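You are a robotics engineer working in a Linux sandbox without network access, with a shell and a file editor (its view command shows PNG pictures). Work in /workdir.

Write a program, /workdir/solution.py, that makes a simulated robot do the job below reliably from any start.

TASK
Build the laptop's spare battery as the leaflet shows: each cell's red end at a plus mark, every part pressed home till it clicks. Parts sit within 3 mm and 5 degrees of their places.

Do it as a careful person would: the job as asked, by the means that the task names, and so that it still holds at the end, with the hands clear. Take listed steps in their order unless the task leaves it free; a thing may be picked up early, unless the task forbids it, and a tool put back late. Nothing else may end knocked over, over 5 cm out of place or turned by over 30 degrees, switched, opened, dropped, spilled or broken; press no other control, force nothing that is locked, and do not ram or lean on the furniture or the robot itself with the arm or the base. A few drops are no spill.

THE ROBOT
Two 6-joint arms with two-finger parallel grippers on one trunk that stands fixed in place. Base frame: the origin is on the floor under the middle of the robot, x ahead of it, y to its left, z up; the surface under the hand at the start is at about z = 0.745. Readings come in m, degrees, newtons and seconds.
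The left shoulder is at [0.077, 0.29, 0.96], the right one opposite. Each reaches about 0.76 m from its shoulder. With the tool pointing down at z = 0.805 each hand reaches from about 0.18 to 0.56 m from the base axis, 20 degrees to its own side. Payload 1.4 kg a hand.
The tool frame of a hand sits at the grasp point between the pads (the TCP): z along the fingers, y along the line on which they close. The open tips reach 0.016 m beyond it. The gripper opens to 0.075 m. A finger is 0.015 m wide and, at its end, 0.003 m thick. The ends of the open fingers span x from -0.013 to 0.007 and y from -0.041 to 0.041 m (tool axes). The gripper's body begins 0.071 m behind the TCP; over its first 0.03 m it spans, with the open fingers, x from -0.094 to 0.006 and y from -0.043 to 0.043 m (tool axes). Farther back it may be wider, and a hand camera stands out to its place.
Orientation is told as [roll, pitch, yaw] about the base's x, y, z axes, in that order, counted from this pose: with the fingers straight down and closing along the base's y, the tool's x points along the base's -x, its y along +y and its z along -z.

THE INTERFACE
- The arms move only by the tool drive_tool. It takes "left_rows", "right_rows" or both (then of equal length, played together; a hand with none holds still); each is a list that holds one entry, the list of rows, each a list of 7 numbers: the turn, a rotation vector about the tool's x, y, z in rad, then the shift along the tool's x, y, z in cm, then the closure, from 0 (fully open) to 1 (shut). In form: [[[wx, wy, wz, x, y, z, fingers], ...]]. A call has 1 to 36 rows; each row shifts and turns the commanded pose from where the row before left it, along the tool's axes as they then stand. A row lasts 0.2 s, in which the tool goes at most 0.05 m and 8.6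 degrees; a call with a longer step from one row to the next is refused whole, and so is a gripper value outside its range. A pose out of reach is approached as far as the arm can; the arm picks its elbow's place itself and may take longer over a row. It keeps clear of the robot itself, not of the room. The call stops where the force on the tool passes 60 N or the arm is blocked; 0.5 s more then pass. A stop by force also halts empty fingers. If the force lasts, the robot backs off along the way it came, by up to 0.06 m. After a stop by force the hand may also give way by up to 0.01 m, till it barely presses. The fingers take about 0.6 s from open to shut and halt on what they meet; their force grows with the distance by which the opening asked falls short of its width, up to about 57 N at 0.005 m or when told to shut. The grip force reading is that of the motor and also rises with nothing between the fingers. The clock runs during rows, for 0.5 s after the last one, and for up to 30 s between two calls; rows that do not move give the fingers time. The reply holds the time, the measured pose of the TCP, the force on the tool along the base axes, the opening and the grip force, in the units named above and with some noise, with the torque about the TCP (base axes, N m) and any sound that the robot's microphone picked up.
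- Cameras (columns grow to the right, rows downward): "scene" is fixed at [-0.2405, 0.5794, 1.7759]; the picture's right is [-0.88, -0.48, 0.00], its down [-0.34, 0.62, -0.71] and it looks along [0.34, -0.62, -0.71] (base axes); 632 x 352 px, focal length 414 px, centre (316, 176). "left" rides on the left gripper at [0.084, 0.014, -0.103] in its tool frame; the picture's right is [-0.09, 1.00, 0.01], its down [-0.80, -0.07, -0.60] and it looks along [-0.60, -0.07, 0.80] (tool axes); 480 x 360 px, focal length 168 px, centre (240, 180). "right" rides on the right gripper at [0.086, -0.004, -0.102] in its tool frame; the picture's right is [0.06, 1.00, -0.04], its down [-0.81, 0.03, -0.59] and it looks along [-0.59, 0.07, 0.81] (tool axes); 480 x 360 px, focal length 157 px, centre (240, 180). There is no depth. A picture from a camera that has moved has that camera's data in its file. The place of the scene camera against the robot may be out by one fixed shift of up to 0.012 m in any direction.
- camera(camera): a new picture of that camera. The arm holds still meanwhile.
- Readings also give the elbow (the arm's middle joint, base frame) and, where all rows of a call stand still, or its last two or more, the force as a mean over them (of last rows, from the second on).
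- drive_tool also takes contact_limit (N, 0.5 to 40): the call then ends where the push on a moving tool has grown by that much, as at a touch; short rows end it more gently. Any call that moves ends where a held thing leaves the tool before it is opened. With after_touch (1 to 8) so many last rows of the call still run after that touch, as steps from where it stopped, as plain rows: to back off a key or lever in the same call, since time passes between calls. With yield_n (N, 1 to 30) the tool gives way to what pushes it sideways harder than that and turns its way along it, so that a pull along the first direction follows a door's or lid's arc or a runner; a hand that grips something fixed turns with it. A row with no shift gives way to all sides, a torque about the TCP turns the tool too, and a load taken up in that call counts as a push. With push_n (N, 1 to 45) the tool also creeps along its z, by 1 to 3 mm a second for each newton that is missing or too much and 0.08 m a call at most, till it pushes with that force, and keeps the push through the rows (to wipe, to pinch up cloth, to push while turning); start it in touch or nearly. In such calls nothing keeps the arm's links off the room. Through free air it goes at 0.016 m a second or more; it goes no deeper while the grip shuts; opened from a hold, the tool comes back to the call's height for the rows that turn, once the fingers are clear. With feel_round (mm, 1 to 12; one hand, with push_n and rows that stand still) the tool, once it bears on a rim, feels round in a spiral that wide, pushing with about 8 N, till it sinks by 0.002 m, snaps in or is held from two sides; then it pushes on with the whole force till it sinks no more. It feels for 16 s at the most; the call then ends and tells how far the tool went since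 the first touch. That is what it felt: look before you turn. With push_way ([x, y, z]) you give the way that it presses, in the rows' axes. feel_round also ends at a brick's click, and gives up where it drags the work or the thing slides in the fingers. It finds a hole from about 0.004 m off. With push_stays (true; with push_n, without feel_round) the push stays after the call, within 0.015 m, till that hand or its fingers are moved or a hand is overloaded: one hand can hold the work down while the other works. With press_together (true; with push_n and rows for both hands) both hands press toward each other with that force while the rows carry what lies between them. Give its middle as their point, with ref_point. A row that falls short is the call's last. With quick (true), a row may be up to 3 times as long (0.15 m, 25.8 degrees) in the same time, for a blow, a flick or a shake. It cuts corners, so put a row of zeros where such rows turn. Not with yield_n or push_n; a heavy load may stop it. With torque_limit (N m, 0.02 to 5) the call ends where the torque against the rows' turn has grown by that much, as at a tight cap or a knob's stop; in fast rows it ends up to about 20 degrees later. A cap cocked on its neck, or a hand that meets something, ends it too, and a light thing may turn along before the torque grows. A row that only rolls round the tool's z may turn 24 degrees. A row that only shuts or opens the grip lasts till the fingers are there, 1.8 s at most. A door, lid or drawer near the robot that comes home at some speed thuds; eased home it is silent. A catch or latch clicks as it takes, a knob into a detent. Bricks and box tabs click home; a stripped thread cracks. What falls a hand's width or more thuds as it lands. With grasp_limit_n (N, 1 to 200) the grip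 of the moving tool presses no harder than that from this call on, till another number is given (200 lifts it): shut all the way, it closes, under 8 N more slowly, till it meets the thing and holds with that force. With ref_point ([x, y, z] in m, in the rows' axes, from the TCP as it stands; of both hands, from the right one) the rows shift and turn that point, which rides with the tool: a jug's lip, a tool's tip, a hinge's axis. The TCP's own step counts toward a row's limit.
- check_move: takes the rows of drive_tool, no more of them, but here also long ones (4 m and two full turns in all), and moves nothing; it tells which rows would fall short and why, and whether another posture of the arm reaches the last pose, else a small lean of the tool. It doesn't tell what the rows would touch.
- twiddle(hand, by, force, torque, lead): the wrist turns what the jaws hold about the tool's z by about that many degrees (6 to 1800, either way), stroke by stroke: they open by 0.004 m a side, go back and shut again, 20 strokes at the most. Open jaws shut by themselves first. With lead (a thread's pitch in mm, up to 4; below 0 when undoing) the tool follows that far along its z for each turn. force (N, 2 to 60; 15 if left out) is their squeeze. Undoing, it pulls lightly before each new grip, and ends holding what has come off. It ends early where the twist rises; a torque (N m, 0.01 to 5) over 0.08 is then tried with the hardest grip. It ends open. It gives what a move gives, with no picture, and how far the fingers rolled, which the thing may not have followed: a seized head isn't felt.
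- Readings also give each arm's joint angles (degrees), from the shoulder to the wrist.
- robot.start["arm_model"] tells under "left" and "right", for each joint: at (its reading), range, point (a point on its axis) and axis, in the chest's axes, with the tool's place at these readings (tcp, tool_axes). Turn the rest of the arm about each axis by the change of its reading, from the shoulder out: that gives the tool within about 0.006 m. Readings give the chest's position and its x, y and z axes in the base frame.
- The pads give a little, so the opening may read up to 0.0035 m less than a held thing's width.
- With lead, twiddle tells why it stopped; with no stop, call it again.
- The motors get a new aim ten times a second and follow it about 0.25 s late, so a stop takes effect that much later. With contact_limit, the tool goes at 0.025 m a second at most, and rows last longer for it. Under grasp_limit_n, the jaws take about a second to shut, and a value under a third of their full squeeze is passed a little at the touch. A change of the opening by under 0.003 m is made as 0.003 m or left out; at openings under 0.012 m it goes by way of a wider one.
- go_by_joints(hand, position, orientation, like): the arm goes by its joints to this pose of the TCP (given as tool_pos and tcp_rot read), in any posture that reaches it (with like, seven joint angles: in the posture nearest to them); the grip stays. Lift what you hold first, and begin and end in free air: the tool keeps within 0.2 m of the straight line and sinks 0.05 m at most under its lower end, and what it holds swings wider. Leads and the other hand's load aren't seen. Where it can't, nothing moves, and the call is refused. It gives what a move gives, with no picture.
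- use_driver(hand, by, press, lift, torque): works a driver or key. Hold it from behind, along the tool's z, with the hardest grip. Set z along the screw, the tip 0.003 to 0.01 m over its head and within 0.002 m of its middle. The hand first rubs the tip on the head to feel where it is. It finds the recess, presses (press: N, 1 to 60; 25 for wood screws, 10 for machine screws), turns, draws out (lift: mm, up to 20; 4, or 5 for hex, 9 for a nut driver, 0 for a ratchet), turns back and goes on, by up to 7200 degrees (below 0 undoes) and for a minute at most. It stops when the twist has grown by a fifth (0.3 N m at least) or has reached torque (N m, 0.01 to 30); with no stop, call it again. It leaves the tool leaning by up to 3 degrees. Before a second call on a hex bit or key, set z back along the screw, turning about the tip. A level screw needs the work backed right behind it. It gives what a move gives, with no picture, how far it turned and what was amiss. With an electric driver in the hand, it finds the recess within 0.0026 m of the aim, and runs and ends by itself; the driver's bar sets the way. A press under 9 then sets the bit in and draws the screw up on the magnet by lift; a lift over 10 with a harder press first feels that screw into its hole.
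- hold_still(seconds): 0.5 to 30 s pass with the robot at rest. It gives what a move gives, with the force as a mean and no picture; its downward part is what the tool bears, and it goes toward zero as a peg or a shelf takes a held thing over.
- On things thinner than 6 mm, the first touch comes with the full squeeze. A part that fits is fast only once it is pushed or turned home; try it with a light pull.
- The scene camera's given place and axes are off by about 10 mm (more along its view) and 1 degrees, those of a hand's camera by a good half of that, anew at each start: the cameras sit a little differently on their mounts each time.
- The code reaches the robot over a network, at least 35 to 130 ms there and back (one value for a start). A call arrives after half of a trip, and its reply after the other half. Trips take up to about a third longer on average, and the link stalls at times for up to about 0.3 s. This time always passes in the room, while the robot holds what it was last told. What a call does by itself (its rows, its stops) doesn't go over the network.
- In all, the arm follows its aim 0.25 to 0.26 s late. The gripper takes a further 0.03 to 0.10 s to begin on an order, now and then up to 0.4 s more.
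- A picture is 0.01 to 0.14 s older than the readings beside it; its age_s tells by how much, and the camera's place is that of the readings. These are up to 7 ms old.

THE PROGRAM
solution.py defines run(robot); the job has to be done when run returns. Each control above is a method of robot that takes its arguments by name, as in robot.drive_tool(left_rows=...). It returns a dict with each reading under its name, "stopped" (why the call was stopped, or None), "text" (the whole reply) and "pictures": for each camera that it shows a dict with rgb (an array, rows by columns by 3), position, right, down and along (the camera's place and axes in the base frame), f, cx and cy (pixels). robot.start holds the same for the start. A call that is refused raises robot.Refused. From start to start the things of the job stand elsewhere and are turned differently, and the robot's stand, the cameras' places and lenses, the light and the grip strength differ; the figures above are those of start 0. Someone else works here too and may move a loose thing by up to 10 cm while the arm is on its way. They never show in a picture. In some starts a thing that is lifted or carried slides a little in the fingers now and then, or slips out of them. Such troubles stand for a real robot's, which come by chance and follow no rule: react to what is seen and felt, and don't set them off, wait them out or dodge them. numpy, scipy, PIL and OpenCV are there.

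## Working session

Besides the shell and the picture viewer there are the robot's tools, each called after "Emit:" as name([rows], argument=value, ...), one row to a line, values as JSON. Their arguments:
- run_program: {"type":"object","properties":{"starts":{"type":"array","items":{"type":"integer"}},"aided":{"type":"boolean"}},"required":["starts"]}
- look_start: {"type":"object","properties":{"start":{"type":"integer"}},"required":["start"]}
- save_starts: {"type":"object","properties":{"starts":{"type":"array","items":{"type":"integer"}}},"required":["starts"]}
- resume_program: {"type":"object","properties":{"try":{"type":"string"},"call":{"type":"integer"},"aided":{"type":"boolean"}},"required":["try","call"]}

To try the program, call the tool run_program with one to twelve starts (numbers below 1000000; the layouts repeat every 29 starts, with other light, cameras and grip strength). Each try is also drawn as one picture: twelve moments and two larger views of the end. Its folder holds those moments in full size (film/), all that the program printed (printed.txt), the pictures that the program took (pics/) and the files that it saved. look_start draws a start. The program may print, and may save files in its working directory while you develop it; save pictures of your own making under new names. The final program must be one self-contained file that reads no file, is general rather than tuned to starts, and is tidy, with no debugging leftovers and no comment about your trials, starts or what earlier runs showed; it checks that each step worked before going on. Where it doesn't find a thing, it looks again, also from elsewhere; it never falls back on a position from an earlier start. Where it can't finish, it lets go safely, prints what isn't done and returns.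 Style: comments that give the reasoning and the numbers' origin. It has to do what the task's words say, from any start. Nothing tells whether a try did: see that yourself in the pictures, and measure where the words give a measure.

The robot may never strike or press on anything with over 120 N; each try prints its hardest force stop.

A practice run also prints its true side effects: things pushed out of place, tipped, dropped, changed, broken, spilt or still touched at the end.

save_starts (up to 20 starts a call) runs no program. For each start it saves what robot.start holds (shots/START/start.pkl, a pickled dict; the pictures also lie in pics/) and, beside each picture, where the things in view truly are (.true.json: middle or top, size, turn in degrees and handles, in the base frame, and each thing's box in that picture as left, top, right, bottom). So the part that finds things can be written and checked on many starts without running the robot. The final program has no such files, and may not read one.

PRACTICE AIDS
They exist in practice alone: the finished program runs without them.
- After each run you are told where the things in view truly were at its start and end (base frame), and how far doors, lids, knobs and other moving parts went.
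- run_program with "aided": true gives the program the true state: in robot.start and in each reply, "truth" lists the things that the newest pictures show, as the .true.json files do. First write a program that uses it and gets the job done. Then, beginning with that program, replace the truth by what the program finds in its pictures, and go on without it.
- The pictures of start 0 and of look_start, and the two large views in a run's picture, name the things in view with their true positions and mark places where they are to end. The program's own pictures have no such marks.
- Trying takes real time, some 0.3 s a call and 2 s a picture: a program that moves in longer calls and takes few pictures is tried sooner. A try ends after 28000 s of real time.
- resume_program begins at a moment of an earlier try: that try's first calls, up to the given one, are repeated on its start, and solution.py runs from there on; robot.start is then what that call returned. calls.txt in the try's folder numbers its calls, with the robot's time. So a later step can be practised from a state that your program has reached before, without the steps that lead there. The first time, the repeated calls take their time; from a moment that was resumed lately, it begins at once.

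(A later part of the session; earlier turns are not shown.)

```bash
cd /workdir && cat src/50_arm.py src/70_bench.py
```

```text
# ---------------------------------------------------------------- moving an arm

OPEN = .075
TIP = 16 * MM  # from the TCP to the fingertips


@functools.lru_cache(64)
def hand_points(opening):
    """Points in tool axes that outline the fingers, the gripper's body and the camera."""
    fingers = [(x, side * (opening / MM / 2 + y), z) for z, near, thick, far in FINGER_SECTIONS
               for x, y in ((near, 0), (near, thick), ((near + far) / 2, thick / 2), (far, 0)) for side in (1, -1)]
    body = block((-94, -44, 6), (-45, -15, 15, 45), (-71,), FINGER)[0]
    camera = block((60, 115), (-35, 0, 35), (-125, -85), FINGER)[0]
    return np.vstack([fingers, body, camera]) * MM


class Arm:
    """Drives one arm to true poses.  Rows add up on the commanded pose, so that is tracked here."""

    def __init__(self, robot, side):
        self.robot, self.side, self.sign = robot, side, 1 if side == 'left' else -1
        self.command = self.read_pose(robot.start)
        self.model = ArmModel(self.sign, inverse(self.command) @ self.told_camera(robot.start['pictures'][side]))
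        self.joints, self.play, self.closure = self.model.backward(self.command), 0., 0.
        self.clicks, self.parked = 0, False
        self.held = self.grip = self.hold = None  # the thing in the fingers, the grip on it, its pose in tool axes
        self.read(robot.start)

    def read_pose(self, reply):
        axes = Rotation.from_euler('xyz', reply[self.side + '_tcp_rot'], degrees=True).as_matrix()
        return frame(axes, reply[self.side + '_tool_pos']) @ FINGERS_DOWN

    @staticmethod
    def told_camera(picture):
        axes = Rotation.from_matrix(np.c_[picture['right'], picture['down'], picture['along']])
        return frame(axes.as_matrix(), picture['position'])

    def follow(self, reading):
        joints = self.model.backward(reading)
        self.play = np.clip(self.play + (joints[0] - self.joints[0]) / (.12 * DEG), -1, 1)
        self.reading, self.joints = reading, joints

    def read(self, reply):
        self.follow(self.read_pose(reply))
        self.opening = reply[self.side + '_grip_width']
        self.force = np.array(reply[self.side + '_contact_force'])
        self.moment = np.array(reply[self.side + '_moment'])
        self.clicks += any(sound in str(reply.get('heard')) for sound in ('snap', 'click'))

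    @property
    def pose(self):
        return self.model.true_pose(self.joints, self.play)

    def outline(self, pose):
        """Points round the hand and its load, with the tool at that pose."""
        load = carry(self.hold, self.held.shape.corners) if self.held else np.zeros((0, 3))
        return carry(pose, np.vstack([hand_points(OPEN), load]))

    def body_gap(self, pose):
        """Millimetres to spare toward the beam that carries the arms, and their bases, as mapped with check_move."""
        points = self.outline(pose)
        if points[:, 0].min() < .22:  # the robot guards itself by its readings, so these have to be clear too
            points = np.vstack([points, self.outline(self.model.reading_for(pose))])
        points[:, 1] = abs(points[:, 1])
        beam = norm(np.maximum(points - (.14, .435, .855), 0), axis=1) - .034
        base = norm(points[:, :2] - (.06, .3), axis=1) - .09
        return np.min([beam, base, points[:, 0] - .11]) / MM

    def look(self):
        picture = self.robot.camera(camera=self.side)['pictures'][self.side]
        self.follow(self.told_camera(picture) @ inverse(self.model.told_mount))
        if self.held:
            self.held.pose = self.pose @ self.hold
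        return View(self, picture)

    def drive(self, commands, **options):
        """Play commanded poses, one to a row."""
        for first in range(0, len(commands), 36):
            poses = [self.command, *commands[first:first + 36]]
            rows = [[*(step_between(a, b) * (1, 1, 1, 100, 100, 100)).tolist(), self.closure]
                    for a, b in zip(poses, poses[1:])]
            reply = self.robot.drive_tool(**{self.side + '_rows': [rows]}, **options)
            self.read(reply)
            self.command = poses[-1]
            if reply['stopped'] or 'short by' in reply['text']:
                self.command = self.reading
                raise Trouble(reply['stopped'] or f'the {self.side} arm could not reach')

    def run(self, command, pace, rest=0, **options):
        """Take the command along a straight line, `pace` metres to a row."""
        step = step_between(self.command, command)
        count = int(max(norm(step[:3]) / (8 * DEG), norm(step[3:]) / pace)) + 1
        shares = np.minimum(1, np.arange(1, count + rest + 1) / count)
        self.drive([stepped(self.command, step * share) for share in shares], **options)

    def line(self, goal, pace=.015, **options):
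        self.run(self.model.reading_for(goal), pace, **options)

    def nudge(self, by, twist=np.zeros(3), pace=.004, **options):
        """Shift and turn from the present command, in base axes."""
        self.run(shift(by) @ turned(self.command, twist), pace, **options)

    def steer(self, goal):
        """One closed-loop step, never upward.  The joints move in jerks of about 1 mm, hence the low gain."""
        pose = self.pose
        twist, by = step_between(pose, goal).reshape(2, 3) @ pose[:3, :3].T
        self.nudge(by * (.6, .6, by[2] < 0), twist * .6)

    def descend(self, goal, heights):
        """Come down on the goal in steps; going one way, the joints stay on one side of their friction."""
        for height in heights:
            self.steer(raised(goal, height))

    def settle(self, goal, within):
        """Steer until the tool is no more than `within` mm beside the goal, and about as low."""
        for _ in range(8):
            if apart(self.pose, goal) > within * MM or self.pose[2, 3] > goal[2, 3] + MM:
                self.steer(goal)

    def lower(self, goal):
        """Go down along the vertical through the goal till something stops the tool; it then bears a few newtons."""
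        heights = [self.pose[2, 3]]
        while len(heights) < 4 or heights[-4] - heights[-1] > 1.5 * MM:
            self.steer(raised(goal, (heights[-1] - goal[2, 3]) / MM - 3))
            heights.append(self.pose[2, 3])
            if self.force[2] > 6 and heights[-2] - heights[-1] < MM or heights[-1] < goal[2, 3] - 6 * MM:
                break

    def push(self, newtons):
        """From a touch, press straight down: each soft joint is aimed as far beyond its place as that takes."""
        start = self.model.backward(self.command)
        end = self.joints + newtons * self.model.levers(self.joints, TIP * Z) / self.model.STIFFNESS
        count = int(abs(end - start).max() / (1.5 * DEG)) + 2
        self.drive([self.model.forward(start + (end - start) * min(1, row / count))[0] for row in range(1, count + 4)])

    def feel(self, newtons, radius):
        """Feel round for the way down.  That leaves the command at a depth which only the force tells."""
        self.drive([self.command] * 10, push_n=newtons, push_way=(-self.command[2, :3]).tolist(), feel_round=radius)
        self.drive([self.command] * 4)
        torques = self.model.forward(self.joints)[1].T @ np.r_[self.moment + np.cross(self.reading[:3, 3], self.force), self.force]
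        guess = self.model.forward(self.joints - torques / self.model.STIFFNESS)[0]
        note('  cmd', self.force, step_between(self.command, guess) / U, step_between(self.command, self.reading) / U)
        self.command = frame(self.command[:3, :3], guess[:3, 3])

    def recover_command(self, millimetres):
        """A push takes the command to an unknown depth.  In free air it has to lie this near the reading."""
        if norm((self.reading - self.command)[:3, 3]) > millimetres * MM:
            self.command = frame(self.command[:3, :3], self.reading[:3, 3])

    def withdraw(self, millimetres, way=Z):
        """Rise until the tool has truly risen: the joints give about 8 mm before they turn back."""
        if self.force[2] > 3:
            self.push(0)
        top = self.pose[2, 3] + millimetres * MM
        for _ in range(16):
            if top - self.pose[2, 3] > 2 * MM:
                self.nudge(way * max(top - self.pose[2, 3], 4 * MM), pace=.008)
        self.recover_command(12)

    def creep_up(self, millimetres):
        top = self.pose[2, 3] + millimetres * MM
        for _ in range(12):
            if self.pose[2, 3] < top:
                self.nudge(1.5 * MM * Z)

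    def swing(self, goal, room):
        """Go through free air on an arc round the shoulder, so that the wrist turns the way it can.

        Where `room(pose)` falls below zero on the way, the arc is drawn toward the middle of the reach.
        """
        def polar(pose):
            offset = pose[:3, 3] - self.model.base
            yaw = heading(np.cross(pose[:3, 1], Z))
            lean = step_between(turn(yaw * Z), pose @ FINGERS_DOWN)[:3]
            return np.r_[heading(offset), norm(offset[:2]), offset[2], wrapped(yaw - heading(offset)), lean]

        def on_arc(share, pull):
            around, out, up, yaw, *lean = start + (end - start) * share
            out += pull * min(1, 4 * share, 4 - 4 * share) * (.36 - out)
            return (shift(self.model.base) @ turn(around * Z) @ shift((out, 0, up))
                    @ turn(yaw * Z) @ turn(np.array(lean)) @ FINGERS_DOWN)

        start, end = polar(self.command), polar(self.model.reading_for(goal))
        arcs = {pull: [on_arc(share, pull) for share in np.linspace(0, 1, 21)] for pull in (0, .3, .6, 1)}
        pull = max(arcs, key=lambda pull: min(0, *map(room, arcs[pull][2:-2])))
        steps = np.array([step_between(a, b) for a, b in zip(arcs[pull], arcs[pull][1:])])
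        rows = len(steps) * max(norm(steps[:, :3], axis=1).max() / (7.5 * DEG), norm(steps[:, 3:], axis=1).max() / .035)
        speeds = np.r_[.3, .7, np.ones(int(rows)), .7, .3, 0]
        self.drive([on_arc(share, pull) for share in np.cumsum(speeds) / speeds.sum()])
        self.recover_command(5)

    def set_opening(self, opening, **options):
        closure = float(np.clip(1 - opening / OPEN, 0, 1))
        if closure != self.closure:
            self.closure = closure
            self.drive([self.command] * 4, **options)


# ---------------------------------------------------------------- looking round the bench

class Bench:
    """What is known of the things on the bench, and how the arms move over it and look at it."""

    def __init__(self, robot):
        self.arms = Arm(robot, 'left'), Arm(robot, 'right')
        self.calibration = Calibration([arm.model for arm in self.arms])
        self.things, self.seated, self.shell, self.plus_ends = [], [], None, (1,) * 6
        self.jig = shift([.44, 0, self.board]) @ turn(-90 * DEG * Z)  # straight ahead, till the shell is seen

    @property
    def board(self):
        return self.calibration.board

    @property
    def unit(self):
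        """The length of a millimetre of the shapes."""
        return self.calibration.scale * MM

    def shape_of(self, kind):
        solids = SOLIDS[kind]()
        if kind == 'shell':
            solids = shell_solids(self.plus_ends)
            solids += [(carry(seat, corners) / self.unit, material)
                       for thing, seat in self.seated for _, corners, material in thing.shape.solids]
        return Shape(solids, self.calibration.scale, gap=2. if kind in ('shell', 'lid') else 1.)

    def loose(self, kind):
        return [thing for thing in self.things if thing.kind == kind]

    def besides(self, thing):
        """The known things other than this one or an earlier sighting of it."""
        return [other for other in self.things
                if other.kind != thing.kind or thing.kind == 'cell' and apart(other.pose, thing.pose) > 14 * MM]

    def others(self, thing):
        return [(other.shape, other.pose) for other in self.besides(thing)]

    def learn(self, thing):
        self.things = [*self.besides(thing), thing]
        if thing.kind == 'shell':
            self.shell = thing

    # ---- moving over the bench

    def room(self, arm, pose):
        """Above zero where the arm reaches the pose with its hand and load clear of trunk and leaflet."""
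        leaflet_gap = (self.jig[0, 3] + .19 - arm.outline(pose)[:, 0].max()) / MM
        return min(arm.model.margin(pose) - 3, arm.body_gap(pose) / 5, leaflet_gap / 5)  # a degree is about 5 mm

    def height(self, arm, pose):
        """Millimetres from the board up to the hand and its load."""
        return (arm.outline(pose)[:, 2].min() - self.board) / MM

    def cross(self, arm, goal):
        """Go by way of 50 mm over the board; nothing on it is higher than 35 mm."""
        rise, sink = (max(0, 50 - self.height(arm, pose)) for pose in (arm.pose, goal))
        if rise > 5:
            arm.withdraw(rise)
        arm.swing(raised(goal, sink), lambda pose: self.room(arm, pose))
        if sink > 0:
            arm.steer(goal)

    def park(self, arm):
        if not arm.parked:
            self.cross(arm, shift([.3, .46 * arm.sign, 1.]) @ FINGERS_DOWN)
            arm.parked = True

    def travel(self, arm, goal):
        self.park(self.arms[arm is self.arms[0]])
        arm.parked = False
        self.cross(arm, goal)

    def look_at(self, arm, target, distance, yaw, lean=(0, 0)):
        """A view with the target in the free upper half of the picture, from as near to the wish as may be."""
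        outward = heading(target - arm.model.base)
        changes = itertools.product(range(-20, 50, 5), range(-180, 180, 10))
        for pitch, spin in sorted(changes, key=lambda change: abs(change[0]) + .6 * abs(change[1])):
            pose = (turn(outward * Z) @ turn(-pitch * DEG * Y) @ turn((arm.sign * yaw + spin) * DEG * Z)
                    @ turn(np.r_[lean, 0] * (arm.sign, 1, 1) * DEG) @ FINGERS_DOWN)
            pose[:3, 3] = target - carry(pose, arm.model.mount[:3, 3] + distance * np.array([-.28, 0, .96]))
            if self.room(arm, pose) > 0 and self.height(arm, pose) > 36 and arm.body_gap(pose) > 15:
                self.travel(arm, pose)
                return arm.look()
        raise Trouble('there is no place to look from')

    # ---- recognising things

    def match(self, view, thing, cov):
        others = self.others(thing)
        fit = Fit(view, thing.shape, thing.pose, cov, others, seek(view, thing.shape, thing.pose, cov, others)[1])
        fit.marks = marks_match(view, thing.shape, fit.pose, *MARKS[thing.kind], others)
        return fit

    def watch(self, view, thing, degrees=.3, millimetres=.6):
        """Refine a thing's pose, which may have drifted by about that much.  Tells whether it is still there."""
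        fit = self.match(view, thing, thing.cov + doubt(thing.pose, degrees, millimetres))
        note(' watch', view.n, thing.kind, fit.share, fit.marks, step_between(thing.pose, fit.pose) / U)
        if fit.share > .55:
            thing.pose, thing.cov = fit.pose, fit.cov
        return fit.share > .55

    def places(self, view, kind):
        """Likely places on or near the board (0.8 by 0.3 m) that no known part takes up."""
        taken = [(thing.shape, self.shell.pose @ seat) for thing, seat in self.seated if kind != 'shell']
        taken += [(thing.shape, thing.pose) for thing in self.things if thing.kind not in (kind, 'shell')]
        return [place for place in sweep(view, kind, self.board, self.calibration.scale)
                if (abs(carry(inverse(self.jig), place[:3, 3]) + .04 * Y)[:2] < (.5, .23)).all()
                and all(shape.distance(carry(inverse(pose), [place[:3, 3]])) > 3 * MM for shape, pose in taken)]

    def census(self, view, kind):
        """Note the shell, the lid or the cells in the view.  Tells whether there were any."""
        shape, found = self.shape_of(kind), []
        for place, half_turns in itertools.product(self.places(view, kind)[:8 if kind == 'cell' else 4], (0, 1)):
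            guess = frame(place[:3, :3], [*place[:2, 3], self.board - shape.low[2]]) @ turn(np.pi * half_turns * Z)
            cov = doubt(guess, 3, (6, 6, 12)) if kind == 'shell' else doubt(guess, (.3, 2, 5), (5, 4, 4), guess)
            fit = self.match(view, Thing(kind, shape, guess), cov)
            note(' census', view.n, kind, fit.share, fit.marks, fit.pose[:3, 3] / MM)
            if fit.share > .62 and fit.marks > (.6 if kind != 'shell' else -1 if self.seated else .2):
                found.append(fit)
        for fit in sorted(found, key=lambda fit: fit.share + fit.marks):
            self.learn(Thing(kind, shape, fit.pose, fit.cov))
        return bool(found)

    def identify(self, arm, kind, place):
        """Look closely at a small part from side after side, till one pose explains the pictures best."""
        sample = Thing(kind, self.shape_of(kind), place)
        for count, yaw in enumerate((20, -70, 110, -25, 65), 1):
            view = self.look_at(arm, place[:3, 3], .165, yaw)
            if count == 1:
                near = [other for other in self.places(view, kind) if apart(other, place) < 25 * MM]
                spot = np.r_[np.mean([other[:2, 3] for other in near[:2] or [place]], 0), self.board]
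                poses = [sample.resting(up, spot, angle * DEG) for up in UPS[kind] for angle in range(0, 360, 30)]
                merits = {Thing(kind, sample.shape, pose, doubt(pose, (2, 2, 10), (6, 6, 5))): 0 for pose in poses}
            for rival in merits:
                fit = self.match(view, rival, rival.cov + doubt(rival.pose, .5, 1.5))
                rival.pose, rival.cov = fit.pose, fit.cov
                merits[rival] += fit.share + fit.marks
            ranked = []
            for rival in sorted(merits, key=merits.get, reverse=True):
                if all(norm(step_between(rival.pose, other.pose)[:3]) > 20 * DEG for other in ranked):
                    ranked.append(rival)
            merits = {rival: merits[rival] for rival in ranked[:12]}
            best, second = merits[ranked[0]], merits[ranked[1]]
            note(' identify', view.n, kind, np.array(list(merits.values()))[:4] * 10, ranked[0].pose[2, :3], ranked[0].pose[:3, 3] / MM)
            if best < .6 * count:
                break
            if count > 1 and best > .75 * count + .4 and best > second + .35:
                self.learn(ranked[0])
                return True
        return False

    def lookouts(self, side):
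        """Targets and yaws whose views together cover the board's left (1) or right (-1) half."""
        return [(carry(self.jig, (-x * side, y, 0)), yaw)
                for x, y, yaw in ((.28, -.1, 0), (.28, .04, 0), (.34, -.03, 70), (.2, -.06, -50))]

    def search(self, kind, near):
        """Look for a loose thing of the kind: round the given point first, then all over the board."""
        near = np.r_[near[:2], self.board]
        lookouts = sorted(self.lookouts(1) + self.lookouts(-1), key=lambda lookout: norm(lookout[0] - near))
        for target, yaw in [(near, 20), (near - .09 * X, 20), (near + .09 * X, 20), *lookouts]:
            arm = next((arm for arm in self.arms if arm.held), self.arms[int(target[1] < 0)])
            view = self.look_at(arm, target, .3, yaw)
            if kind in ('guard board', 'connector'):
                if any(self.identify(arm, kind, place) for place in self.places(view, kind)[:2]):
                    return
            elif self.census(view, kind):
                return
        raise Trouble(f'no {kind} was found')

    # ---- calibrating

    def sight(self, view, thing, degrees, millimetres):
        """Add a view of a thing at rest to the calibration.  Tells whether it was there."""
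        fit = self.match(view, thing, doubt(thing.pose, degrees, millimetres))
        note(' sight', view.n, thing.kind, fit.share, fit.marks)
        if fit.share > .55:
            self.calibration.add(view, thing, fit)
        return fit.share > .55

    def measure_fingers(self, views):
        """The fingers stay put in the picture, so the brighter values of many views show them on a clean ground."""
        view = copy.copy(views[-1])
        view.rgb = np.percentile([other.rgb for other in views], 75, axis=0).astype('f4')
        shape, view.fingers = view.fingers, Shape([block((0, 2), (0, 2), (-300, -302), FINGER)])
        cov = doubt(view.tool, .4, (3, 3, 6), view.camera)
        fit = Fit(view, shape, view.tool, cov, first=seek(view, shape, view.tool, cov, tries=4000)[1])
        note('fingers', fit.share, step_between(view.tool, fit.pose)[3:] / MM)
        self.calibration.add_fingers(view, fit)

    def calibrate(self, arm):
        """View the shell from postures that differ in every joint, then the parts on the arm's own side."""
        views = []
        for yaw, distance, *lean in ((35, .29, 0, 0), (60, .2, 0, -15), (100, .2, 15, 0), (70, .18, -15, -20),
                                     (20, .18, 20, 15), (-20, .21, -20, -25), (-50, .17, 0, 0), (-95, .19, 15, 10),
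                                     (-55, .19, 0, -30)):
            view = self.look_at(arm, self.shell.pose[:3, 3], distance, yaw, lean)
            if not self.sight(view, self.shell, *((2, 6) if views else (3, 16))) and self.census(view, 'shell'):
                self.sight(view, self.shell, 1, 2)
            self.calibration.solve(2)
            views.append(view)
        self.measure_fingers(views)
        self.calibration.solve()
        kind = 'cell' if arm.sign > 0 else 'lid'
        views = [self.look_at(arm, target, .28, yaw) for target, yaw in self.lookouts(arm.sign)[::-1]]
        for view in views:
            self.census(view, kind)
        for view, thing in itertools.product(views, self.loose(kind)):
            self.sight(view, thing, 2, 4)
        self.calibration.solve(4)
        note(arm.side, arm.model.errors / np.r_[[DEG] * 3, [MM] * 3, [DEG] * 12], self.calibration.scale * 100, self.board / MM, self.shell.pose[2, 3] / MM)

    def read_plus_marks(self):
        """In each bay the plus mark is the redder one of the two."""
        spots = np.array([[(x + 24 * way, y, 2.4) for way in (1, -1)] for x, y in cell_bays()]) * self.unit
        redness = sum(np.log(view.colours(view.pixels(carry(thing.pose, spots))) + 15) @ KEYS[RED]
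                      for view, thing, _, _ in self.calibration.sightings if thing.kind == 'shell')
        note('plus', redness[:, 0] - redness[:, 1])
        self.plus_ends = np.where(redness[:, 0] > redness[:, 1], 1, -1)

    def survey(self):
        self.search('shell', self.jig[:3, 3])
        self.jig = self.shell.pose
        for arm in self.arms:
            self.calibrate(arm)
        self.read_plus_marks()
        for thing in self.things:
            thing.shape = self.shape_of(thing.kind)
```

```bash
cd /workdir && cat src/80_job.py
```

```text
# ---------------------------------------------------------------- the job

STEEPEST = 37  # degrees of tilt at which the gripper's body or its camera comes down to the tips' level

# Grips on each kind: the part's axis along which the fingers close, its width there, the point
# between the pads and how far the tips reach beyond it (mm).
GRIPS = {'cell': [(Y, 18.2, 0 * Z, 2.5)], 'lid': [(Y, 55.3, 1 * Z, 4)],
         'guard board': [(Y, 19.6, 2.5 * Z, 2.5), (X, 12, 3 * Z, 2.5)],
         'connector': [(Y, 22, 2.5 * Z, 1.5), (X, 14.3, 2.5 * Z, 1.5), (Z, 17.7, 0 * Z, 1)]}
# Heights over its seat (mm) at which each kind first meets the shell, and at which it rests on its catch.
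ENTRY = {'cell': 15, 'guard board': 9, 'connector': 9, 'lid': 7}
CATCH = {'cell': 6, 'guard board': 2, 'connector': 3, 'lid': 2}


class Grip:
    def __init__(self, arm, axis, width, middle, depth, tilt):
        self.arm, self.width = arm, width
        down = -X if axis[2] else -Z
        upright = frame(np.c_[np.cross(axis, down), axis, down], middle)
        self.tool = upright @ turn(tilt * DEG * Y) @ shift((depth - TIP) * Z)  # in the part's frame

    def tool_at(self, pose, roll=0):
        """The tool's pose on a part at that pose, with the hand leaning sideways by `roll` degrees."""
        return turned(pose, roll * DEG * np.cross((pose @ self.tool)[:3, 1], -Z)) @ self.tool


def tilt_of(tool):
    """Degrees by which the tool is pitched from the vertical about the line on which it closes."""
    return np.arctan2(tool[2, 0], -tool[2, 2]) / DEG


def release_pose(thing, spot, hold):
    """The tool's pose for setting a thing down, and by how many degrees the thing has to tip over from there."""
    tool = spot @ inverse(hold)
    excess = tilt_of(tool) - np.clip(tilt_of(tool), 2 - STEEPEST, STEEPEST - 2)
    pose = turned(spot, -excess * DEG * tool[:3, 1])
    lowest = [carry(each, thing.shape.points)[:, 2].min() for each in (spot, pose)]
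    return shift(Z * (lowest[0] - lowest[1])) @ pose @ inverse(hold), abs(excess)


class Job(Bench):

    def seats(self):
        """The kinds and their seats in the shell, in the leaflet's order."""
        seats = [('cell', (x, y, 11.5), way) for (x, y), way in zip(cell_bays(), self.plus_ends)]
        seats += [('guard board', (95.8, 0, 13), 1), ('connector', (115.2, 0, 11.2), 1), ('lid', (0, 0, 14), 1)]
        return [(kind, frame(np.diag([way, way, 1]), np.multiply(at, self.unit))) for kind, at, way in seats]

    # ---- planning

    def grips(self, thing):
        tilts = range(-180, 180, 12) if len(UPS[thing.kind]) > 1 else range(-30, 31, 10)
        return [Grip(arm, axis * way, width * self.unit, middle * self.unit, depth * self.unit, tilt)
                for axis, width, middle, depth in GRIPS[thing.kind]
                for arm, way, tilt in itertools.product(self.arms, (1, -1), tilts)]

    def clearance(self, thing, tool, opening):
        """Millimetres from the hand to the nearest other thing."""
        points = carry(tool, hand_points(opening))
        return min((shape.distance(carry(inverse(pose), points)) / MM for shape, pose in self.others(thing)
                    if apart(pose, tool) < shape.high[0] + .16), default=99)

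    def effort(self, thing, grip, tool):
        """The cost of having the tool there: upright, well within reach and with room round the fingers is best."""
        if abs(tilt_of(tool)) > STEEPEST or abs(tool[2, 1]) > .4:
            return np.inf
        if min(self.room(grip.arm, tool), self.room(grip.arm, raised(tool, 50))) < 0:
            return np.inf
        clear = self.clearance(thing, tool, grip.width + 4 * MM)
        if clear < -1:
            return np.inf
        cramped = 1 / (clear + 2) + 1 / grip.arm.model.margin(tool) + 2 / (grip.arm.body_gap(tool) + 3)
        return (tilt_of(tool) / 15)**2 + 10 * abs(tool[2, 1]) + 10 * cramped

    def best_roll(self, thing, grip, pose, rolls):
        """(cost, roll) with the first of the sideways leans that works."""
        costs = ((self.effort(thing, grip, grip.tool_at(pose, roll)), roll) for roll in rolls)
        return next((item for item in costs if item[0] < np.inf), (np.inf, 0))

    def free_places(self, thing):
        """Places for setting a thing down, on the bare strip of the board between the jig and the robot."""
        places = [np.r_[carry(self.jig, (x, y, 0))[:2], self.board]
                  for y in (-.105, -.14) for x in (0, .08, -.07, .16, .24)]
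        points = [place + 10 * MM * Z for place in places]
        gaps = [min(shape.distance(carry(inverse(pose), [point])) for shape, pose in self.others(thing)) for point in points]
        return [place for place, gap in zip(places, gaps) if gap > min(.055, max(gaps) - MM)]

    def spots(self, thing, up):
        for place, yaw in itertools.product(self.free_places(thing)[:5], range(0, 360, 30)):
            spot = thing.resting(up, place, heading(self.jig[:3, 0]) + yaw * DEG)
            points = carry(spot, thing.shape.points[::5])
            if all(shape.distance(carry(inverse(pose), points)) > 12 * MM for shape, pose in self.others(thing)):
                yield spot

    def release_effort(self, thing, grip, spot):
        tool, tipping = release_pose(thing, spot, inverse(grip.tool))
        if tipping > {'guard board': 36, 'connector': 24}.get(thing.kind, 0):  # they fall back from 54 and 39 degrees
            return np.inf
        return self.effort(thing, grip, tool) + tipping / 10

    def direct_plans(self, thing, seat):
        """For each grip: (cost of picking, roll there, cost at the seat, roll there)."""
        rolls, on_catch = (0, 10, -10, 20, -20), raised(self.shell.pose @ seat, CATCH[thing.kind])
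        return {grip: self.best_roll(thing, grip, thing.pose, rolls)
                + self.best_roll(thing, grip, on_catch, rolls[:3 if thing.kind == 'cell' else 1])
                for grip in self.grips(thing)}

    def plan(self, thing, seat):
        """The next move toward the seat: (grip, roll in picking, roll at the seat, spot on the board or None).

        A thing goes by way of the board when it has to be turned over, turned round or handed on.
        """
        direct = self.direct_plans(thing, seat)
        plans = [(pick + put, grip, roll, last_roll, None) for grip, (pick, roll, put, last_roll) in direct.items()]
        firsts, seconds = ([grip for grip in direct if direct[grip][n] < np.inf] for n in (0, 2))
        least = sum(min(costs[n] for costs in direct.values()) for n in (0, 2))
        if least < np.inf and min(plan[0] for plan in plans) > least + 7:
            for up in UPS[thing.kind]:
                for spot in self.spots(thing, up) if up[2] == 1 or up[2] > thing.pose[2, 2] + .5 else ():
                    rest = 100 if up[2] < 1 else min((self.effort(thing, grip, grip.tool_at(spot)) + direct[grip][2]
                                                      for grip in seconds), default=np.inf)
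                    plans += [(direct[grip][0] + self.release_effort(thing, grip, spot) + 6 + min(rest, 50) * (2 - up[2]),
                               grip, direct[grip][1], 0, spot) for grip in firsts]
        cost, *plan = min(plans, key=lambda plan: plan[0])
        note('PLAN', thing.kind, cost, least, plan[0].arm.side, plan[0].tool[:3, 1], tilt_of(plan[0].tool_at(thing.pose)), plan[1], plan[2], plan[3] is not None)
        if cost == np.inf:
            raise Trouble(f'no hand can take the {thing.kind} where it lies')
        return plan

    # ---- handling

    def confirm(self, view, thing, degrees=.3, millimetres=.6):
        """Like watch, but a thing that has gone is forgotten, so that it will be searched for."""
        if not self.watch(view, thing, degrees, millimetres) and not self.watch(view, thing, 4, 5):
            self.forget(thing)
            raise Trouble(f'the {thing.kind} is not where it was')

    def forget(self, thing):
        self.things.remove(thing)
        self.lost = thing

    def watch_held(self, arm):
        """Measure how the thing sits in the fingers; it may have slid or swung between the pads."""
        view, thing = arm.look(), arm.held
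        still = self.match(view, thing, thing.cov + doubt(thing.pose, .2, .2))
        slid = self.match(view, thing, thing.cov + doubt(thing.pose, (1, 7, 1), (4, .5, 2), view.tool))
        change = abs(step_between(still.pose, slid.pose))
        far = change[:3].max() > 3 * DEG or change[3:].max() > 2 * MM
        fit = slid if slid.share > still.share + (0 if far else .08) else still
        note(' held', view.n, still.share, slid.share, fit is slid, step_between(thing.pose, still.pose) / U, step_between(thing.pose, slid.pose) / U)
        if fit.share < .4:
            raise Trouble(f'the {thing.kind} is not seen in the fingers')
        thing.pose, thing.cov, arm.hold = fit.pose, fit.cov, inverse(view.tool) @ fit.pose
        return view

    def pick(self, thing, grip, roll):
        arm = grip.arm
        slack = next((slack for slack in (14, 9) if self.clearance(thing, grip.tool_at(thing.pose, roll), grip.width + slack * MM) > 2), 5)
        arm.set_opening(grip.width + slack * MM)
        self.travel(arm, raised(grip.tool_at(thing.pose, roll), 50))
        self.confirm(arm.look(), thing, (.5, .5, 3), (3, 3, 1))
        arm.descend(grip.tool_at(thing.pose, roll), (30, 20))
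        self.confirm(arm.look(), thing)
        note('  z', (thing.pose[2, 3] - self.board) / self.unit)
        goal = grip.tool_at(thing.pose, roll)
        arm.descend(goal, (12,))
        arm.settle(raised(goal, 12), slack / 6)
        arm.descend(goal, (5, 1))
        arm.settle(goal, 1.5)
        for _ in range(3):
            arm.set_opening(0, grasp_limit_n=40)
            note(' grip', arm.opening / MM, grip.width / MM, step_between(goal, arm.pose) / U)
            if arm.opening < grip.width + 1.5 * MM:
                break
            arm.set_opening(grip.width + slack * MM)  # the tips met a rail beside the thing: try a little higher
            arm.creep_up(1.5)
        if not -3.5 * MM < arm.opening - grip.width < 1.5 * MM:  # the pads give by up to 3.5 mm
            arm.set_opening(grip.width + slack * MM)
            self.forget(thing)
            raise Trouble(f'the fingers did not close on the {thing.kind}')
        # The pads centre the thing and square it; along them it stays as it lay.
        miss = step_between(arm.pose, goal) * (0, 1, 0, 1, 0, 1)
        arm.held, arm.grip, arm.hold = thing, grip, stepped(np.eye(4), miss) @ inverse(grip.tool)
        thing.cov = doubt(arm.hold, (.7, 2, .7), (1.5, .6, .6))
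        arm.withdraw(45)
        self.watch_held(arm)

    def release(self, arm, slack):
        thing = arm.held
        thing.pose, arm.held = arm.pose @ arm.hold, None
        thing.cov = doubt(thing.pose, 2, 1.5)
        arm.push(0)
        arm.set_opening(arm.grip.width + slack * MM)
        arm.withdraw(22, Z - arm.pose[2, 1] * arm.pose[:3, 1])  # along the pads, so that they hook nothing

    def set_down(self, arm, spot):
        thing = arm.held
        tool, tipping = release_pose(thing, spot, arm.hold)
        self.travel(arm, raised(tool, 25))
        arm.descend(tool, (10, 4, 1))
        arm.settle(tool, 3)
        self.release(arm, 12)
        thing.pose, thing.cov = spot, doubt(spot, (.5, .5, 4), (4, 4, 1))
        if tipping:  # see how it has come to lie
            self.forget(thing)

    def find_seat(self, arm, view, degrees, millimetres):
        if not self.watch(view, self.shell, degrees, millimetres) and not self.watch(view, self.shell, 2, 5):
            self.lost = self.shell
            raise Trouble('the shell is not where it was')

    def insert(self, arm, seat, roll):
        """Lower the held thing into its pocket, till it rests on its catch, and let go."""
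        def goal():
            return turned(self.shell.pose @ seat, roll * DEG * np.cross(arm.grip.tool_at(self.shell.pose @ seat)[:3, 1], -Z)) @ shift(bias) @ inverse(arm.hold)

        def offset():
            return step_between(self.shell.pose @ seat, arm.pose @ arm.hold)

        thing, bias = arm.held, X * (arm.held.kind == 'cell') * arm.hold[0, 0] * .7 * MM
        entry, catch = ENTRY[thing.kind], CATCH[thing.kind]
        aside = -self.shell.pose[:3, 1] * (.075 if thing.kind == 'lid' else 0)  # from right above, the lid hides the shell
        self.travel(arm, shift(aside) @ raised(goal(), entry + 24))
        self.find_seat(arm, self.watch_held(arm), .5, 2)
        if thing.kind == 'lid':
            arm.line(raised(goal(), entry + 24))
        for attempt in range(6):
            arm.descend(goal(), (entry + 14, entry + 7))
            view = self.watch_held(arm)
            if thing.kind != 'lid':
                self.find_seat(arm, view, .3, .6)
            arm.settle(raised(goal(), entry + 2.5), .5)
            note('  over', offset() / U, tell(self, thing, seat))
            arm.lower(raised(goal(), catch))
            note('  low', offset()[3:] / MM, tell(self, thing, seat))
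            arm.push(5)
            lever = carry(inverse(arm.pose @ arm.hold), arm.pose[:3, 3] + np.cross(Z, arm.moment) / max(arm.force[2], 3))
            note('  p5', offset() / U, arm.force, lever[:2] / MM, tell(self, thing, seat))
            if thing.kind != 'cell':
                arm.feel(10, 4)
                note('  felt', offset() / U, arm.force, tell(self, thing, seat))
                for newtons in (5, 15, 25, 35):
                    if not self.clicked():
                        arm.push(newtons)
                        note('  p', newtons, offset() / U, arm.force, tell(self, thing, seat))
                if self.clicked():
                    break
            elif offset()[5] < (catch + 3) * MM:
                break
            if thing.kind == 'cell' and abs(lever[0]) > .015:
                bias[0] = bias[0] / 2 - MM * np.sign(lever[0])
            arm.withdraw(16)
        else:
            raise Trouble(f'the {thing.kind} did not go into its pocket')
        self.release(arm, 5)

    def lies_in(self, thing, seat):
        """Whether the thing lies the right way round in its pocket, if not yet home."""
        local = inverse(self.shell.pose @ seat) @ thing.pose
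        note('  lies', thing.kind, step_between(np.eye(4), local) / U, tell(self, thing, seat)) if norm(local[:3, 3]) < .03 else 0
        return (local[0, 0] > np.cos(9 * DEG) and (thing.kind == 'cell' or local[2, 2] > np.cos(9 * DEG))
                and norm(local[:2, 3]) < 3 * MM and local[2, 3] < (CATCH[thing.kind] + 4) * MM)

    def press(self, thing, seat):
        """Press on the thing's top with the fingertips, harder and harder, till it clicks."""
        def cost(grip):
            tool = raised(grip.tool_at(self.shell.pose @ seat), CATCH[thing.kind])
            detour = norm(step_between(grip.arm.pose, tool)[:3]) / 2 + grip.arm.parked
            return self.effort(thing, grip, tool) + abs(tilt_of(tool)) / 2 + detour

        def inspect():
            view = arm.look()
            if thing.kind != 'lid':
                self.find_seat(arm, view, .5, 2)
            self.confirm(view, thing, 3, 2)
            if not self.lies_in(thing, seat):
                raise Trouble(f'the {thing.kind} lies askew')

        width = {'cell': 6, 'lid': 30}.get(thing.kind, 9) * MM
        grip = min((Grip(arm, way * Y, width, thing.shape.high[2] * Z, 0, tilt)
                    for arm, way, tilt in itertools.product(self.arms, (1, -1), range(-30, 31, 10))), key=cost)
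        arm, catch = grip.arm, CATCH[thing.kind]
        self.travel(arm, raised(grip.tool_at(self.shell.pose @ seat), 30))
        for most in (22, 32, 32, 52, 52):
            inspect()
            if self.clicked():
                return
            # A thing that has tipped wedges under a press on its middle, but comes free under one on its high end.
            slope = (inverse(self.shell.pose) @ thing.pose)[2, 0]
            spot = X * np.sign(slope) * (abs(slope) > 4 * DEG) * .6 * thing.shape.high
            goal = grip.tool_at(self.shell.pose @ seat @ shift(spot))
            arm.set_opening(width)
            arm.descend(goal, (catch + 12, catch + 6))
            arm.settle(raised(goal, catch + 4), 1)
            arm.lower(raised(goal, catch))
            note('  touch', step_between(goal, arm.pose) / U, tell(self, thing, seat))
            for newtons in range(12, most + 1, 10):
                if not self.clicked():
                    arm.push(newtons)
                    note('  press', spot[0] / MM, newtons, arm.force, step_between(goal, arm.pose) / U, tell(self, thing, seat))
            arm.withdraw(30)
            arm.set_opening(.035)
            if self.clicked():
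                thing.pose = self.shell.pose @ seat
        inspect()
        if not self.clicked():
            raise Trouble(f'the {thing.kind} did not click home')

    def clicked(self):
        return any(arm.clicks for arm in self.arms)

    def put_away(self, arm):
        """Set down what the hand holds, wherever that is easiest."""
        thing = arm.held
        if thing and arm.opening < arm.grip.width - 5 * MM:
            thing.pose, arm.held = arm.pose @ arm.hold, None
            self.forget(thing)
        elif thing:
            spots = [spot for up in UPS[thing.kind] for spot in self.spots(thing, up)]
            self.set_down(arm, min(spots, key=lambda spot: self.release_effort(thing, arm.grip, spot)))

    def advance(self, kind, seat):
        """One move toward having a part of that kind in the seat.  Tells whether it is home."""
        for arm in self.arms:
            self.put_away(arm)
        if self.lost:
            lost, self.lost = self.lost, None
            self.search(lost.kind, lost.pose[:3, 3])
        if not self.loose(kind):
            self.search(kind, self.lookouts(1 if kind == 'cell' else -1)[0][0])
        things = [thing for thing in self.loose(kind) if apart(thing.pose, self.shell.pose @ seat) < .03] or self.loose(kind)
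        thing = things[0] if len(things) == 1 else min(things, key=lambda thing: min(
            pick + put for pick, _, put, _ in self.direct_plans(thing, seat).values()))
        if not self.lies_in(thing, seat):
            grip, roll, last_roll, spot = self.plan(thing, seat)
            self.pick(thing, grip, roll)
            if spot is not None:
                self.set_down(grip.arm, spot)
                return False
            self.insert(grip.arm, seat, last_roll)
        self.press(thing, seat)
        self.things.remove(thing)
        self.seated.append((thing, seat))
        self.shell.shape = self.shape_of('shell')
        return True

    def install(self, kind, seat):
        for arm in self.arms:
            arm.clicks = 0
        self.lost, failures = None, []
        for _ in range(6):
            try:
                if self.advance(kind, seat):
                    return
            except Trouble as trouble:
                note('TROUBLE', trouble)
                failures.append(str(trouble))
                if len(failures) > 1: raise  # note(
        raise Trouble('; '.join(dict.fromkeys(failures)))

    def build(self):
        for kind, seat in self.seats()[len(self.seated):]:
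            note('=====', kind, checkpoint(self))
            self.install(kind, seat)
        for arm in self.arms:
            self.park(arm)


def run(robot):
    job = Job(robot)
    job.survey()
    job.build()
```

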